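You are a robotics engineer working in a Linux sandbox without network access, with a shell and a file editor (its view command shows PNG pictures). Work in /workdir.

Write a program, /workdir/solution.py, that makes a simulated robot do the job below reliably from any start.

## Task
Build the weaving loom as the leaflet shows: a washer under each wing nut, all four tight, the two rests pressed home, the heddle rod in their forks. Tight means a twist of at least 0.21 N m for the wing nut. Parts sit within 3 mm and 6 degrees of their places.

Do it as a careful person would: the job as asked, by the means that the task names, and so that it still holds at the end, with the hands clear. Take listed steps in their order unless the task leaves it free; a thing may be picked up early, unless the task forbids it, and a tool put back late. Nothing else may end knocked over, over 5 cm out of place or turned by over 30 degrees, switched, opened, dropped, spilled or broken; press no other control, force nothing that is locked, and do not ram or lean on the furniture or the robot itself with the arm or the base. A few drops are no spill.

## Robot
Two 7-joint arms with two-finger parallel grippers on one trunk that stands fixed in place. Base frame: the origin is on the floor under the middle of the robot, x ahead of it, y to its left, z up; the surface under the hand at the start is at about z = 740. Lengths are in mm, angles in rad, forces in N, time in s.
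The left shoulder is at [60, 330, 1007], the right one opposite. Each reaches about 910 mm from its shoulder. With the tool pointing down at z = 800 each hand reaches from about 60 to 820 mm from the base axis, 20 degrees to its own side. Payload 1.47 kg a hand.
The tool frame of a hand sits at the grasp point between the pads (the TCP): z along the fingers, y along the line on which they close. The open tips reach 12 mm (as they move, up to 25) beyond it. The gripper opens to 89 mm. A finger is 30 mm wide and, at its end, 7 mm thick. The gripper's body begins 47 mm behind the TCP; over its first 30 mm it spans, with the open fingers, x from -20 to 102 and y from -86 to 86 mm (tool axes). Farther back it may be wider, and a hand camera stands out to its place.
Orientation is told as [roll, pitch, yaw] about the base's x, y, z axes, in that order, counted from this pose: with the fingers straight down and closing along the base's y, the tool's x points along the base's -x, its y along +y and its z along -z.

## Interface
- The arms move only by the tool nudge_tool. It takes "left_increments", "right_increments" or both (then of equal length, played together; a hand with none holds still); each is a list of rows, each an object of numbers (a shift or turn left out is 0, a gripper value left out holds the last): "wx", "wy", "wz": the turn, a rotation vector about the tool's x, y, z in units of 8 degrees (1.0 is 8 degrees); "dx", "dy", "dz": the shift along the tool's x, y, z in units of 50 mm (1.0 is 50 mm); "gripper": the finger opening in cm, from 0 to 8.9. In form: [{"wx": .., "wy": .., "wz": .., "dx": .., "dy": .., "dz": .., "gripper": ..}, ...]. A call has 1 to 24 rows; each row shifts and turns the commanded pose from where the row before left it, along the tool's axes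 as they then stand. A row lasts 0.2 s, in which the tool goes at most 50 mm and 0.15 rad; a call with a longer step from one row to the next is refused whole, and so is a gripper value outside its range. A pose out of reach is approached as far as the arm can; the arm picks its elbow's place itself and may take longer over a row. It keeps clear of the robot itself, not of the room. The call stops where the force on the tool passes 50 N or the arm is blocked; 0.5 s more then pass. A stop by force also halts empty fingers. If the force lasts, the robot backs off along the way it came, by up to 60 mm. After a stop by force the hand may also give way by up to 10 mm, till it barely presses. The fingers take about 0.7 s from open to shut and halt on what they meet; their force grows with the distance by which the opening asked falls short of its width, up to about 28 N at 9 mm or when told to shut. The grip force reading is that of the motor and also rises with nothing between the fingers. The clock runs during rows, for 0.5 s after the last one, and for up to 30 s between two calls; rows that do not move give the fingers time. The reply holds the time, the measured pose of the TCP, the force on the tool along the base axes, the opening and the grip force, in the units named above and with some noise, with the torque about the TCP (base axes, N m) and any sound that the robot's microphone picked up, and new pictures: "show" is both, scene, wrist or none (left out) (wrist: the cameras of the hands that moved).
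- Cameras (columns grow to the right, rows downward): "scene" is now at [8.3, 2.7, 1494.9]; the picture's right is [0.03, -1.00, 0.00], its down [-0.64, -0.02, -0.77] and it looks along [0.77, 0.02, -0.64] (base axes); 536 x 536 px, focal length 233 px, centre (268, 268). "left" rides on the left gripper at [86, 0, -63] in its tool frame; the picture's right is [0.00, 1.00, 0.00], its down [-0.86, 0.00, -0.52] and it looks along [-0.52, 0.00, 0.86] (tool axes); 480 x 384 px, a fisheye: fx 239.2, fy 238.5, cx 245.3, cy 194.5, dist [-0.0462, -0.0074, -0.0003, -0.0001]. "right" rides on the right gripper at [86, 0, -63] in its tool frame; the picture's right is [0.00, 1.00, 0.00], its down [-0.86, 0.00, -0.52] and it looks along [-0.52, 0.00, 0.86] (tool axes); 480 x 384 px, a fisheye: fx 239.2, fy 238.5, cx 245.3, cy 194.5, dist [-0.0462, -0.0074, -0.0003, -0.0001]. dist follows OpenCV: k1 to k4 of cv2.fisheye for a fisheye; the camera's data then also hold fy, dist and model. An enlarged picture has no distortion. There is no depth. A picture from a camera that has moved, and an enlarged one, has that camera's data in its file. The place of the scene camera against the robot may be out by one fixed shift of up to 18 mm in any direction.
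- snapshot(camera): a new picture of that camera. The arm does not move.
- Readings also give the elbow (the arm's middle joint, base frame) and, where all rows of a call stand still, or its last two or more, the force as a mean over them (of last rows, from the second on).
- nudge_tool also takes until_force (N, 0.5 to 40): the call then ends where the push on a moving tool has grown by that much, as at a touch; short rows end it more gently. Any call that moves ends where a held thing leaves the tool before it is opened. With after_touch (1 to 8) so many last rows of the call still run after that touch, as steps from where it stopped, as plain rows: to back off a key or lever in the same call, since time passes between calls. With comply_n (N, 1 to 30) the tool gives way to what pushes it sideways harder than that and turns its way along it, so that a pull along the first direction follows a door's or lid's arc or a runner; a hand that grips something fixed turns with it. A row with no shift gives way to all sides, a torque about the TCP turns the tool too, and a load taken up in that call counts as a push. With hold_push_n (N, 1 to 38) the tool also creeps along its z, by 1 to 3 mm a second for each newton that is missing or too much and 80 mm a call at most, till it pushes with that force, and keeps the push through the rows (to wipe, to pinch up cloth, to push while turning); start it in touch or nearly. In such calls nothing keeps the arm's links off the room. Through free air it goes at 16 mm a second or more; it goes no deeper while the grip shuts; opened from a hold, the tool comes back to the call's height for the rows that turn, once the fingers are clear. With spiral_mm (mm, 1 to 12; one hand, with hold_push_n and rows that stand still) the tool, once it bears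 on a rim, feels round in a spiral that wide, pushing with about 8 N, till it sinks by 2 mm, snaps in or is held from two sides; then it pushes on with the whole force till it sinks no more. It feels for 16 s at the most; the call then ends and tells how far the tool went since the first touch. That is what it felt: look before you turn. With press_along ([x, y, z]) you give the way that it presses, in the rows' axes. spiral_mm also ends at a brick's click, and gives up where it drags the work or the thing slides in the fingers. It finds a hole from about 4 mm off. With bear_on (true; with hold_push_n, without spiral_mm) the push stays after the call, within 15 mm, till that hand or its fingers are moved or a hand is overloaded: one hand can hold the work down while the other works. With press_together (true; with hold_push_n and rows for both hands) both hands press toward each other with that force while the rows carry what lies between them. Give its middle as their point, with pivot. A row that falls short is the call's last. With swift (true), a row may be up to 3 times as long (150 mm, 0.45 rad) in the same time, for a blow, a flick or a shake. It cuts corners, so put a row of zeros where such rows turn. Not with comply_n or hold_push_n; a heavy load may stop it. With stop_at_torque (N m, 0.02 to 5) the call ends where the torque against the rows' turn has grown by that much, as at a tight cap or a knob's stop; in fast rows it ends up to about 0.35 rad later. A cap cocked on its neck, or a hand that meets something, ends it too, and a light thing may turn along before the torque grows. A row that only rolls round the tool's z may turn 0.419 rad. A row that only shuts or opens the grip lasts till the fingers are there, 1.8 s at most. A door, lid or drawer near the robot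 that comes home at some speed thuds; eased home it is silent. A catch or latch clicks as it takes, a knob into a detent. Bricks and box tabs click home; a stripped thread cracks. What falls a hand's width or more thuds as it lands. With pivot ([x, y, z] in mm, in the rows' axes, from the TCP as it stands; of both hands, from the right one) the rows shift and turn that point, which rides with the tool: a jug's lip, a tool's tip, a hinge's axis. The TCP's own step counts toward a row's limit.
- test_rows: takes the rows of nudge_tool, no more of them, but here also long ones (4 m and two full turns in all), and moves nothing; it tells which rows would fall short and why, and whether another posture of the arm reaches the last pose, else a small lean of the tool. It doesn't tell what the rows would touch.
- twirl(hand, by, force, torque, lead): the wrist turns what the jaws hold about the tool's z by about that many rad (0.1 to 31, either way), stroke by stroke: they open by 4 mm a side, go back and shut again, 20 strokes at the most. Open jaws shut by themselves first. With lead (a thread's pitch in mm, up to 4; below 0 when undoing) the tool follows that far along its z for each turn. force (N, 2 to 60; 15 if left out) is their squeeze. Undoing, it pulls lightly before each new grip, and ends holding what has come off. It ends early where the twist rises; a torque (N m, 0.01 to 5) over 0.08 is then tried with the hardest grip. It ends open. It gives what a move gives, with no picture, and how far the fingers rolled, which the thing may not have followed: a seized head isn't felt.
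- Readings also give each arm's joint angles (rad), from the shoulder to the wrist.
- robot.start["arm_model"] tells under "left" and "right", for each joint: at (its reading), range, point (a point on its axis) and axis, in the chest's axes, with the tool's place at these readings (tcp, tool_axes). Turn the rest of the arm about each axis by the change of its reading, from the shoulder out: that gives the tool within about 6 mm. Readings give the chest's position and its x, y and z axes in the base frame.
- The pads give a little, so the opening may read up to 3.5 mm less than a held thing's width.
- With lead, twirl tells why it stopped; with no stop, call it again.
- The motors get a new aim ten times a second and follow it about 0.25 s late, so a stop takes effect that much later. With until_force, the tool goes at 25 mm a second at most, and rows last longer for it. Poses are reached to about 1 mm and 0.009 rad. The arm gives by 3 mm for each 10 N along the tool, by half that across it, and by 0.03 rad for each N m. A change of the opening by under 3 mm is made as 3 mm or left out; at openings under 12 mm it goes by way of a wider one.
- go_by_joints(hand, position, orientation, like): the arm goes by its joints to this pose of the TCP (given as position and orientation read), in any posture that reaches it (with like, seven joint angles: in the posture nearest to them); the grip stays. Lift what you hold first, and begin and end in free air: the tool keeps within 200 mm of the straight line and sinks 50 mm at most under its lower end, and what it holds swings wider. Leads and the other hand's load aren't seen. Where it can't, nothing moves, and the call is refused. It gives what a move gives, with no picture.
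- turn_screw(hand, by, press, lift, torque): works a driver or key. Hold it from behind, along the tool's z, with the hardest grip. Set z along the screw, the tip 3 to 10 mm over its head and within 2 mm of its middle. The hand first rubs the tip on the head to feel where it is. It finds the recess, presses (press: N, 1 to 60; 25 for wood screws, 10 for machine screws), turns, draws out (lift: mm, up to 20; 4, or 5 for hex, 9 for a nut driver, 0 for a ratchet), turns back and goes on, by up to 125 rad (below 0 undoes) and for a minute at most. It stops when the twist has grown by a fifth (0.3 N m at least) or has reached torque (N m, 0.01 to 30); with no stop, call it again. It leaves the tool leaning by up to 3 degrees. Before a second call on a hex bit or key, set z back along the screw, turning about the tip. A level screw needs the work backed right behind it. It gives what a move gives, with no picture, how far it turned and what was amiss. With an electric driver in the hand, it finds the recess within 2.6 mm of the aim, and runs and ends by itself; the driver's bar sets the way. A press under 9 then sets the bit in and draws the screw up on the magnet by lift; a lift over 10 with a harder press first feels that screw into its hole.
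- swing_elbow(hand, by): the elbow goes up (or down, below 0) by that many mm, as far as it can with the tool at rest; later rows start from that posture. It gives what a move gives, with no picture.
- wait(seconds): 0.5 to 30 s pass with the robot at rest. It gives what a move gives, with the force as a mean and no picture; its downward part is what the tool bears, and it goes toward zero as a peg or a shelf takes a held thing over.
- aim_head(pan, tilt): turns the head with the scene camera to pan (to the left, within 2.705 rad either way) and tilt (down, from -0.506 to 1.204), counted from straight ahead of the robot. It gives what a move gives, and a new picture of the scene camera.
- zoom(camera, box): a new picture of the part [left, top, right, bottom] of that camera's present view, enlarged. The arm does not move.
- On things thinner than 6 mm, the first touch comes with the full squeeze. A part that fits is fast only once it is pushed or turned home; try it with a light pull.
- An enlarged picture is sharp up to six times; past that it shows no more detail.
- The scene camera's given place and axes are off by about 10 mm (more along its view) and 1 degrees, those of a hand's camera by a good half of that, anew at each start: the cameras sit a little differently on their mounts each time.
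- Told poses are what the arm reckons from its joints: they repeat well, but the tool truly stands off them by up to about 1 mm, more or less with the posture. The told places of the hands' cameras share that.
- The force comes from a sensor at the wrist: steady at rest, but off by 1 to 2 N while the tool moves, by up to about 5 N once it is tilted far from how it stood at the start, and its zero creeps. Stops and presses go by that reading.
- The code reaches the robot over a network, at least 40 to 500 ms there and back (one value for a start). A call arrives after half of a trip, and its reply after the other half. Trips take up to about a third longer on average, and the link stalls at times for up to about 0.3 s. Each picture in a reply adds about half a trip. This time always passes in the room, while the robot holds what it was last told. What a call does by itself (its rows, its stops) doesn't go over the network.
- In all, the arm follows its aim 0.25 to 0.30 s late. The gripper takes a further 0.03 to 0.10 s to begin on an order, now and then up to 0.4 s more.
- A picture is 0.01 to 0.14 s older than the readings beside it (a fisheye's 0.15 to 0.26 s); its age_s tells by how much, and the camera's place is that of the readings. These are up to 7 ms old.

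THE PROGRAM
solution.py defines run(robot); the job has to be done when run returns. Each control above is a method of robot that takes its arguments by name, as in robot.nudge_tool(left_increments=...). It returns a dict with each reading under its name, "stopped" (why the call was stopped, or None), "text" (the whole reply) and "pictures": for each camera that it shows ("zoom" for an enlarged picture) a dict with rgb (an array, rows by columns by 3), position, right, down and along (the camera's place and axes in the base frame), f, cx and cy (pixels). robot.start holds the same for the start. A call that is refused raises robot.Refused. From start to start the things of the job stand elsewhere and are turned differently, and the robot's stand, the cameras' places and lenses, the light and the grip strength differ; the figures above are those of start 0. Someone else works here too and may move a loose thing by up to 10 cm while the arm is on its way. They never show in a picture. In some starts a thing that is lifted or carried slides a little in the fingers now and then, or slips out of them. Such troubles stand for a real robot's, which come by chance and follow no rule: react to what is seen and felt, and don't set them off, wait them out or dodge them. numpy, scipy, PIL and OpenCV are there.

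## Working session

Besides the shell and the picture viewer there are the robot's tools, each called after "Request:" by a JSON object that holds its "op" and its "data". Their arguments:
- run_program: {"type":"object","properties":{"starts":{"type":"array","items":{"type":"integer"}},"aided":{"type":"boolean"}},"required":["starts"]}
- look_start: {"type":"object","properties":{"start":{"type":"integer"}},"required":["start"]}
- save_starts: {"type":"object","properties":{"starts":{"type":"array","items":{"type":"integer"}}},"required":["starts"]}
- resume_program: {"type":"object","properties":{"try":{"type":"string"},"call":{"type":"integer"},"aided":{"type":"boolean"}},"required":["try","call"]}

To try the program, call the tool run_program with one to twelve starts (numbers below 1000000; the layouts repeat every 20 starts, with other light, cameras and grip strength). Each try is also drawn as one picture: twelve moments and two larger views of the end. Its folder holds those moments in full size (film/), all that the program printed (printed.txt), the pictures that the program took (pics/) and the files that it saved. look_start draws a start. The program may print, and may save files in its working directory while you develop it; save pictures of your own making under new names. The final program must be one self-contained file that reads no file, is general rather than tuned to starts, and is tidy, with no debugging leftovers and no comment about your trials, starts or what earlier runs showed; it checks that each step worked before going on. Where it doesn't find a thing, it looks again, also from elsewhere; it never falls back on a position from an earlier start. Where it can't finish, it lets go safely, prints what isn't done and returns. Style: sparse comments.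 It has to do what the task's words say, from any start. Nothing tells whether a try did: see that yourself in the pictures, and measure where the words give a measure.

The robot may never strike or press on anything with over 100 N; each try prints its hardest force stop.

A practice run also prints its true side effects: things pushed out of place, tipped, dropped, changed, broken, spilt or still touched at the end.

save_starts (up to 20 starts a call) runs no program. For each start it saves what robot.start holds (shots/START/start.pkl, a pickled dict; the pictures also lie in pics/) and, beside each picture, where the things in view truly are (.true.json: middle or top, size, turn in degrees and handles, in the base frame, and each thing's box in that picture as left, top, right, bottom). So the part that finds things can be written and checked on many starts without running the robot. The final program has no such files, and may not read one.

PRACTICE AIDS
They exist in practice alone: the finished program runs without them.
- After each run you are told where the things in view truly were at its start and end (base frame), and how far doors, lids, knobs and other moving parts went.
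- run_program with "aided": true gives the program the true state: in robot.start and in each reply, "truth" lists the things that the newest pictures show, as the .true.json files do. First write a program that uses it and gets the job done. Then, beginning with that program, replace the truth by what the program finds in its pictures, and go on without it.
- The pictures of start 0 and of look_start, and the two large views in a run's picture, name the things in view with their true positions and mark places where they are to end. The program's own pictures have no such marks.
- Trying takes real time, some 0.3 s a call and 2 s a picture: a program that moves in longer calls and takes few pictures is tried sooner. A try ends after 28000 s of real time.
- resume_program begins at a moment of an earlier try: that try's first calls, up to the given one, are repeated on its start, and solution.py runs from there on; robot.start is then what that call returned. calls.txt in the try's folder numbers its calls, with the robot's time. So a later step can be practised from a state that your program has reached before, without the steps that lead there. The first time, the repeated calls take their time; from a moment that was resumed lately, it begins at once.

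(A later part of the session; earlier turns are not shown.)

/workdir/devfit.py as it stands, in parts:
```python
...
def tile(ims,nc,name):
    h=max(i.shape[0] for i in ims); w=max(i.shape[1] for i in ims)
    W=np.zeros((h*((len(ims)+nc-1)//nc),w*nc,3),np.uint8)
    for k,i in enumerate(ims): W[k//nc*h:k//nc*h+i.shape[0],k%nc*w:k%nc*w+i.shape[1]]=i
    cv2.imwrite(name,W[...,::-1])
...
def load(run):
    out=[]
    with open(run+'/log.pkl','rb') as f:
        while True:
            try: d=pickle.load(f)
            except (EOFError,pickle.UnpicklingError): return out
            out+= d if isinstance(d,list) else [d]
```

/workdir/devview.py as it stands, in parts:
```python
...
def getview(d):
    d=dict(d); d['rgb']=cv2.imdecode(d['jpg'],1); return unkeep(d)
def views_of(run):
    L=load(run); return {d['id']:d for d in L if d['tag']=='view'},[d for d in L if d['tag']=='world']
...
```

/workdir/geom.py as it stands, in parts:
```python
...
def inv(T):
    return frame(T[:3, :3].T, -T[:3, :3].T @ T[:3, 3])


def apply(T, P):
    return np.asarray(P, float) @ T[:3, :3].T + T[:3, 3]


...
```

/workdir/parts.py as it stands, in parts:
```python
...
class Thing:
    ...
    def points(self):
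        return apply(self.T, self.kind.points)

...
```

```bash
cd /workdir && cat > t_roll.py <<'E'
from job import *
import pickle
for n in (120,121,122,123,125,127,128,129):
    d=pickle.load(open(f'runs/016_start{n}/state_studied.pkl','rb')); B=d['things'][0][1]
    print(n,B[:2,3].round())
    for k,T,b,s in d['things']:
        if k in('wing nut','heddle rest'):
            K=nut if 'nut' in k else rest; t=Thing(K,T)
            print('   ',k[-4:],apply(inv(B),t.middle).round(0),'tilt %.0f roll %.1f yaw %.0f'%(np.degrees(np.arccos(T[2,2])),np.degrees(np.arcsin(T[2,0])),np.degrees(np.arctan2(T[1,0],T[0,0]))),'low %.1f'%t.points[:,2].min(), 'tips',apply(T,[[15.9,0,12.2],[-15.9,0,12.2]])[:,2].round(1) if K is nut else '',s)
E
python3 t_roll.py
```

```text
120 [690. 119.]
     nut [   1. -349.    5.] tilt 116 roll 0.7 yaw -54 low 749.0 tips [752.8 752.4] True
     nut [  51. -359.    6.] tilt 98 roll 11.8 yaw 128 low 749.0 tips [757.6 751.1] True
     nut [  49. -298.    5.] tilt 116 roll 0.1 yaw 5 low 749.0 tips [752.6 752.6] True
     nut [ -62. -449.   -1.] tilt 146 roll -0.2 yaw 175 low 740.0 tips [745.  745.1] True
121 [639. 170.]
     nut [ -75. -290.    5.] tilt 116 roll -0.5 yaw 131 low 749.0 tips [752.4 752.7] True
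     nut [ -47. -368.    5.] tilt 116 roll 0.4 yaw -41 low 749.0 tips [752.7 752.5] True
     nut [-100. -334.    7.] tilt 112 roll -8.6 yaw -20 low 749.0 tips [751.9 756.7] True
     nut [-146. -328.    6.] tilt 97 roll 1.6 yaw 16 low 749.0 tips [755.1 754.2] True
122 [639. 171.]
     nut [   7. -417.    5.] tilt 116 roll -0.4 yaw -109 low 749.0 tips [752.5 752.7] True
     nut [ -66. -313.    5.] tilt 116 roll -0.7 yaw -108 low 749.0 tips [752.4 752.8] True
     nut [  94. -314.    5.] tilt 116 roll 0.6 yaw -29 low 749.0 tips [752.7 752.4] True
     nut [-135. -409.    6.] tilt 98 roll -12.2 yaw 164 low 749.0 tips [751.1 757.8] True
123 [690. 170.]
     nut [  39. -429.    5.] tilt 116 roll 0.2 yaw 62 low 749.0 tips [752.7 752.6] True
     nut [ -70. -462.   -3.] tilt 97 roll 11.0 yaw 16 low 740.0 tips [748.6 742.5] True
     nut [-138. -311.    5.] tilt 116 roll 1.1 yaw -65 low 749.0 tips [753.  752.4] True
     nut [  92. -291.    5.] tilt 116 roll -0.1 yaw 42 low 749.0 tips [752.5 752.6] True
125 [689. 120.]
     nut [-136. -335.    5.] tilt 116 roll 0.5 yaw 78 low 749.0 tips [752.7 752.4] True
     nut [  68. -362.    5.] tilt 116 roll 0.3 yaw -62 low 749.0 tips [752.7 752.5] True
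     nut [ -17. -414.    6.] tilt 100 roll -11.5 yaw -16 low 749.0 tips [751.1 757.4] True
     nut [ -63. -344.    6.] tilt 116 roll 4.0 yaw 3 low 749.0 tips [754.5 752.3] True
127 [638. 170.]
     nut [  93. -355.    5.] tilt 116 roll 0.2 yaw 54 low 749.0 tips [752.6 752.5] True
     nut [  67. -403.    5.] tilt 116 roll 0.6 yaw 94 low 749.0 tips [752.8 752.4] True
     nut [  25. -448.   -2.] tilt 89 roll 23.6 yaw 81 low 740.0 tips [753.9 741.1] True
     nut [ 107. -286.    6.] tilt 101 roll -2.7 yaw 149 low 749.0 tips [753.4 754.9] True
128 [640.  20.]
     nut [ -34. -406.    5.] tilt 116 roll -0.2 yaw 171 low 749.0 tips [752.5 752.6] True
     nut [  57. -348.    6.] tilt 98 roll 1.7 yaw -73 low 749.0 tips [754.8 753.9] True
     nut [-132. -450.   -2.] tilt 90 roll 21.4 yaw 39 low 740.0 tips [753.1 741.5] True
     nut [ 102. -361.    5.] tilt 116 roll 0.4 yaw -24 low 749.0 tips [752.7 752.5] True
129 [690.  70.]
     nut [  99. -302.    6.] tilt 99 roll 0.0 yaw -145 low 749.0 tips [754.3 754.3] True
     nut [ -44. -363.    5.] tilt 116 roll -0.4 yaw 180 low 749.0 tips [752.5 752.7] True
     nut [ -42. -287.    5.] tilt 116 roll -0.8 yaw 121 low 749.0 tips [752.4 752.8] True
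     nut [   3. -416.    6.] tilt 116 roll 2.6 yaw -16 low 749.0 tips [753.8 752.4] True
```

```bash
cd /workdir && for n in 120 121 122 123 125 127 128 129; do echo == $n; grep -E '^ *[0-9.]+ #[0-9]+ +(take|regard|STOOD|TROUBLE)' runs/016_start$n/dev.log | sed 's/  */ /g; s/<wing nut//; s/ d \[.*\] met/ met/' | cut -c1-135; done | head -70
```

```text
== 120
 88.7 #65 TROUBLE there is no way to take a wing nut
 88.7 #65 TROUBLE there is no way to take a wing nut
 104.3 #69 take  [ 738.9 -185.3 758.7] yaw 7.5 tilt 115.4> <right c1.8 w32+14 p-17/r4->p-17 [369. 14. 749.]>
 133.2 #83 take  [ 738.1 -183.3 758.6] yaw -60.5 tilt 116.9> <right c0.8 w32+14 p0/r-2->p1 [370. 13. 749.]>
 142.0 #88 regard v37 r w 32.0 [ 2.4 -0.2 16.9] yaw 91.0 tilt 65.1 met 0.91
 147.8 #92 regard v38 r w 32.0 [ 2.3 -0.3 17.1] yaw 90.6 tilt 65.2 met 0.84
 168.3 #103 take  [370.9 14.1 749. ] yaw -34.1 tilt 115.1> <left c2.2 w32+14 p67/r-2->p-24 [376. -33. 743.]>
 179.6 #110 regard v41 l w 32.0 [-3.5 -0.5 30.4] yaw -95.8 tilt 132.1 met 0.89
 187.6 #114 regard v42 l w 32.0 [-3.9 -0.4 30.8] yaw -96.1 tilt 131.9 met 0.95
 195.5 #119 STOOD  [377.1 -35.1 740. ] yaw 22.1 tilt 0.4>
 205.4 #125 take  [ 747.6 -234. 756.1] yaw 128.1 tilt 97.3> <right c2.5 w32+14 p39/r-4->p-25 [415. 124. 744.]>
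 219.2 #134 regard v45 r w 31.2 [-1.4 -1.7 28.6] yaw -93.3 tilt 120.5 met 0.91
 226.8 #138 regard v46 r w 31.2 [-1.2 -1.8 28.4] yaw -93.0 tilt 120.6 met 0.88
 232.2 #141 TROUBLE something is in the way of the wing nut
== 121
 98.2 #72 take  [ 495.1 -166.3 756.1] yaw 16.3 tilt 98.2> <right c0.9 w32+14 p0/r2->p70 [368. -82. 743.]>
 107.1 #77 regard v35 r w 32.0 [-24.3 -0.5 19.1] yaw 90.7 tilt 80.9 met 0.83
 114.2 #81 regard v36 r w 32.0 [-24.1 -0.5 18.9] yaw 90.2 tilt 80.9 met 0.89
 121.5 #86 STOOD  [368.7 -82.2 740. ] yaw 63.0 tilt 0.4>
 134.7 #92 take  [ 536.1 -172.3 758.2] yaw -16.6 tilt 116.1> <left c3.3 w32+5 p67/r2->p-25 [326. 17. 743.]>
 144.8 #99 regard v39 l w 32.0 [-5.7 -0. 32.4] yaw -85.4 tilt 130.3 met 0.94
 147.5 #100 TROUBLE the left hand was stopped: stopped in row 7 (left hand): the held thing left the tool; the commanded pose is now th
 159.1 #105 take  [ 569.4 -115.3 758. ] yaw 130.9 tilt 116.2> <left c1.9 w32+14 p63/r-0->p-25 [326. 16. 743.]>
 168.4 #111 regard v41 l w 32.0 [-3.4 -0. 30.2] yaw -89.2 tilt 127.0 met 0.96
 176.5 #115 regard v42 l w 32.0 [-3.3 -0. 30.1] yaw -89.5 tilt 127.2 met 0.91
 185.1 #121 STOOD  [327.7 12.9 740.1] yaw 28.8 tilt 0.4>
 185.1 #121 TROUBLE there is no way to take a wing nut
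== 122
 97.9 #69 take  [ 508. -229.4 756.2] yaw 162.8 tilt 98.7> <right c2.5 w32+14 p0/r-5->p70 [406. 17. 743.]>
 111.2 #78 regard v35 r w 32.0 [-22.9 0.2 20.3] yaw 89.9 tilt 80.5 met 0.77
== 123
 94.5 #69 take  [ 544.3 -143.7 758.5] yaw -66.2 tilt 117.3> <right c0.7 w32+14 p0/r-1->p1 [416. 13. 749.]>
 105.2 #76 TROUBLE the right hand was stopped: stopped in row 1 (right hand): the force on the tool passed its limit at 50 N (the readi
 118.5 #84 take  [ 620.7 -300.3 747.1] yaw 16.3 tilt 98.3> <left c3.1 w32+14 p47/r-7->p-26 [417. 17. 743.]>
 130.0 #92 regard v36 l w 31.7 [-4.3 -1.5 30.6] yaw -93.0 tilt 129.0 met 0.88
== 125
== 127
 99.8 #58 TROUBLE a rest is not where it was
 107.5 #62 TROUBLE a rest is not where it was
 111.1 #64 TROUBLE a rest is not where it was
 111.1 #64 TROUBLE there is no way to take a wing nut
 122.5 #68 take  [ 713. -231.7 757.9] yaw 94.1 tilt 115.6> <right c0.6 w32+14 p0/r-0->p0 [407. -73. 749.]>
 133.0 #73 regard v36 r w 32.0 [-1.1 -0.3 16.4] yaw -90.7 tilt 65.0 met 0.92
 140.0 #77 regard v37 r w 32.0 [-1. -0.3 16.4] yaw -91.0 tilt 64.9 met 0.94
 161.8 #88 take  [407.1 -74.2 749. ] yaw 146.1 tilt 116.9> <left c2.0 w32+14 p67/r-0->p-26 [365. -82. 743.]>
 177.6 #97 regard v40 l w 32.0 [-2.7 0.1 30.8] yaw -89.9 tilt 131.6 met 0.85
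 187.0 #101 regard v41 l w 32.0 [-3. 0.1 31. ] yaw -91.2 tilt 131.4 met 0.94
 196.6 #106 STOOD  [365. -83. 740.] yaw 26.4 tilt 0.4>
 213.3 #112 take  [ 737.3 -189.2 758. ] yaw 54.2 tilt 116.4> <right c2.0 w32+14 p57/r1->p-26 [ 407. -177. 744.]>
 226.1 #119 regard v44 r w 32.0 [-4.3 -0.3 30.1] yaw -93.4 tilt 124.7 met 0.79
 235.7 #123 regard v45 r w 32.0 [-3.2 -0.4 29.5] yaw -89.8 tilt 121.9 met 0.94
 245.2 #128 STOOD  [ 407.2 -177.8 740. ] yaw 116.0 tilt 0.1>
 255.5 #132 take  [ 747.8 -107.6 756.1] yaw 150.1 tilt 98.4> <right c2.4 w32+14 p-0/r-3->p70 [ 326. -231. 743.]>
 271.8 #141 regard v48 r w 32.0 [-24.5 -0.5 19. ] yaw 93.7 tilt 80.9 met 0.86
== 128
 74.5 #54 TROUBLE a rest is not where it was
 96.3 #66 TROUBLE a rest is not where it was
 96.3 #66 TROUBLE there is no way to take a wing nut
 107.0 #70 take  [ 606.5 -377.2 758.4] yaw 170.4 tilt 114.7> <right c2.2 w32+14 p67/r4->p-24 [408. -80. 743.]>
 118.5 #77 regard v36 r w 32.0 [-5.5 0. 30.2] yaw -91.4 tilt 131.7 met 0.90
 126.7 #81 regard v37 r w 32.0 [-5. -0. 29.8] yaw -84.8 tilt 131.5 met 0.96
 134.1 #86 STOOD  [409.3 -78.8 740. ] yaw 87.3 tilt 0.1>
 151.2 #90 take  [ 687.9 -328.6 756.3] yaw -71.7 tilt 98.3> <right c2.4 w32+14 p-0/r6->p0 [318. -85. 747.]>
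 165.1 #99 regard v40 r w 32.0 [-14.1 0.2 20.1] yaw 89.5 tilt 80.8 met 0.81
 170.6 #103 regard v41 r w 32.0 [-14.1 0.3 20.2] yaw 87.1 tilt 80.8 met 0.83
 182.1 #111 take  [318.2 -83.8 747.2] yaw -49.4 tilt 98.4> <right c2.1 w32+14 p0/r2->p70 [328. -82. 743.]>
 191.5 #116 regard v44 r w 32.0 [-25.5 0.1 18.9] yaw 87.1 tilt 80.2 met 0.87
 200.1 #120 regard v45 r w 32.0 [-25.5 0.1 18.9] yaw 87.8 tilt 80.5 met 0.90
 208.2 #125 STOOD  [328.5 -82.7 740. ] yaw 64.8 tilt 0.3>
```

```bash
cd /workdir && grep -A9 '94.5 #69 *take' runs/016_start123/dev.log | cut -c1-420; grep -B1 -A4 '144.8 #99 *regard' runs/016_start121/dev.log | cut -c1-300
```

```text
  94.5 #69   take <wing nut [ 544.3 -143.7  758.5] yaw -66.2 tilt 117.3> <right c0.7 w32+14 p0/r-1->p1 [416.  13. 749.]>
 102.7 #74    lower -1.52 miss [-0.04  0.44] F [ 0.  -0.2  2. ] w 46.1
 104.4 #75      ! nudge_tool stopped in row 1 (right hand): the force on the tool passed its limit at 50 N (the readings are from after the stop); the commanded pose is now the measured one | stops so far: 1, the hardest at 50 N stopped in row 1 (right hand): the force on the tool passed its limit at 50 N (the readings are from after the stop); the commanded pose is now the measured one
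 104.4 #75    grip 0 32.0
 105.2 #76      ! nudge_tool stopped in row 1 (right hand): the force on the tool passed its limit at 50 N (the readings are from after the stop); the commanded pose is now the measured one | stops so far: 2, the hardest at 50 N stopped in row 1 (right hand): the force on the tool passed its limit at 50 N (the readings are from after the stop); the commanded pose is now the measured one
 105.2 #76 TROUBLE the right hand was stopped: stopped in row 1 (right hand): the force on the tool passed its limit at 50 N (the readings are from after the stop); the commanded pose is now the measured one
 105.9 #77   ! nudge_tool stopped in row 1 (right hand): the force on the tool passed its limit at 50 N (the readings are from after the stop); the commanded pose is now the measured one | stops so far: 3, the hardest at 50 N stopped in row 1 (right hand): the force on the tool passed its limit at 50 N (the readings are from after the stop); the commanded pose is now the measured one
 108.0 #78   ! nudge_tool None | stops so far: 3, the hardest at 50 N
 108.0 #78 stand_up <wing nut [ 621.3 -300.3  747.1] yaw 15.8 tilt 97.3>
 108.0 #78  fetch <wing nut [ 621.3 -300.3  747.1] yaw 15.8 tilt 97.3> ..
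 142.9 #97    grip 0 32.0
 144.8 #99    regard v39 l w 32.0 [-5.7 -0.  32.4] yaw -85.4 tilt 130.3 d [ -0.1   1.4   0.1  -0.3   1.  -11.4] met 0.94
 144.8 #99  put <left c3.3 w32+5 p67/r2->p-25 [326.  17. 743.]>
 147.5 #100     ! nudge_tool stopped in row 7 (left hand): the held thing left the tool; the commanded pose is now the measured one | heard: thud stopped in row 7 (left hand): the held thing left the tool; the commanded pose is now the measured one
 147.5 #100 TROUBLE the left hand was stopped: stopped in row 7 (left hand): the held thing left the tool; the commanded pose is now the measured one
 150.8 #102 stand_up <wing nut [ 570.1 -114.7  758. ] yaw 130.9 tilt 116.3>
```

```bash
cd /workdir && grep -h 'inspect.*rest' runs/016_start127/dev.log runs/016_start128/dev.log | cut -c1-150; cat t_show.py; python3 - <<'E'
import json,glob
for n in (7,8,11,4,17,19):
    T={}
    for f in glob.glob(f'shots/{n}/pics/*.true.json'):
        for t in json.load(open(f))['things']: T[(t['name'],tuple(t['centre']))]=t
    rod=[t for t in T.values() if 'rod' in t['name']][0]['centre']; B=(rod[0]+10,rod[1]+187)
    print(n,[(t['centre'][0]-B[0],t['centre'][1]-B[1],t['centre'][2],t['yaw'],t['tilt'],t['foot_top_z']) for t in T.values() if 'rest' in t['name']])
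E
```

```text
  99.8 #58  inspect v32 r <rest [ 605.3 -235.2  766.9] yaw -174.4 tilt 84.3> d [ 0.  0.  0.  0. -0.  0.] met 0.09
 107.5 #62  inspect v33 r <rest [ 605.3 -235.2  766.9] yaw -174.4 tilt 84.3> d [ 0.  0.  0.  0. -0.  0.] met 0.09
 111.1 #64  inspect v34 r <rest [ 602.4 -265.2  764.1] yaw -21.7 tilt 127.5> d [ 0.  0.  0.  0. -0.  0.] met 0.39
  74.5 #53  inspect v30 r <rest [ 708.4 -377.2  758.2] yaw 132.7 tilt 91.7> d [-0.7 -0.8  0.3 -2.3 -0.3 -0.2] met 0.55
  74.5 #54  inspect v31 r <rest [ 660.5 -356.9  747.4] yaw -95.1 tilt 2.4> d [ 0.  0.  0. -0. -0.  0.] met 0.29
  96.3 #66  inspect v34 r <rest [ 660.5 -356.9  747.4] yaw -95.1 tilt 2.4> d [ 0.  0.  0. -0. -0.  0.] met 0.12
from devview import *
ims=[]
for a in sys.argv[2:]:
    run,ids=a.split(':'); ids=eval('['+ids+']'); show('runs/'+run,ids,'tmp/w.png',nc=len(ids),size=320)
    im=cv2.imread('tmp/w.png')[...,::-1]; ims+=[im[:,320*k:320*k+320] for k in range(len(ids))]
tile(ims,int(sys.argv[1]),'tmp/v.png')
7 [(-31.0, -437.0, 757.0, 167.0, 90, [749.0, 765.0]), (-32.0, -405.0, 774.0, 167.0, 16, [747.0, 801.0])]
8 [(18.0, -373.0, 776.0, 86.0, 0, [751.0, 801.0]), (59.0, -406.0, 757.0, -47.0, 90, [749.0, 765.0])]
11 [(-130.0, -372.0, 776.0, 71.0, 0, [751.0, 801.0]), (-67.0, -323.0, 757.0, -109.0, 90, [749.0, 765.0])]
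4 [(-66.0, -308.0, 757.0, 159.0, 90, [749.0, 765.0]), (-3.0, -453.0, 753.0, -170.0, 71, [736.0, 770.0])]
17 [(-88.0, -428.0, 757.0, -37.0, 90, [749.0, 765.0]), (5.0, -455.0, 753.0, 153.0, 77, [737.0, 769.0])]
19 [(99.0, -389.0, 757.0, 123.0, 90, [749.0, 765.0]), (44.0, -436.0, 757.0, 138.0, 90, [749.0, 765.0])]
```

```bash
cd /workdir && python3 - <<'E'
from devview import *
ims=[]
for run,ids in (('016_start127',[32,34]),('016_start128',[31,34])):
    V,W=views_of('runs/'+run)
    ims+=[cv2.resize(getview(V[i]).rgb,(330,330),interpolation=cv2.INTER_AREA) for i in ids]
tile(ims,4,'tmp/v.png')
E
```

```text
(no output)
```

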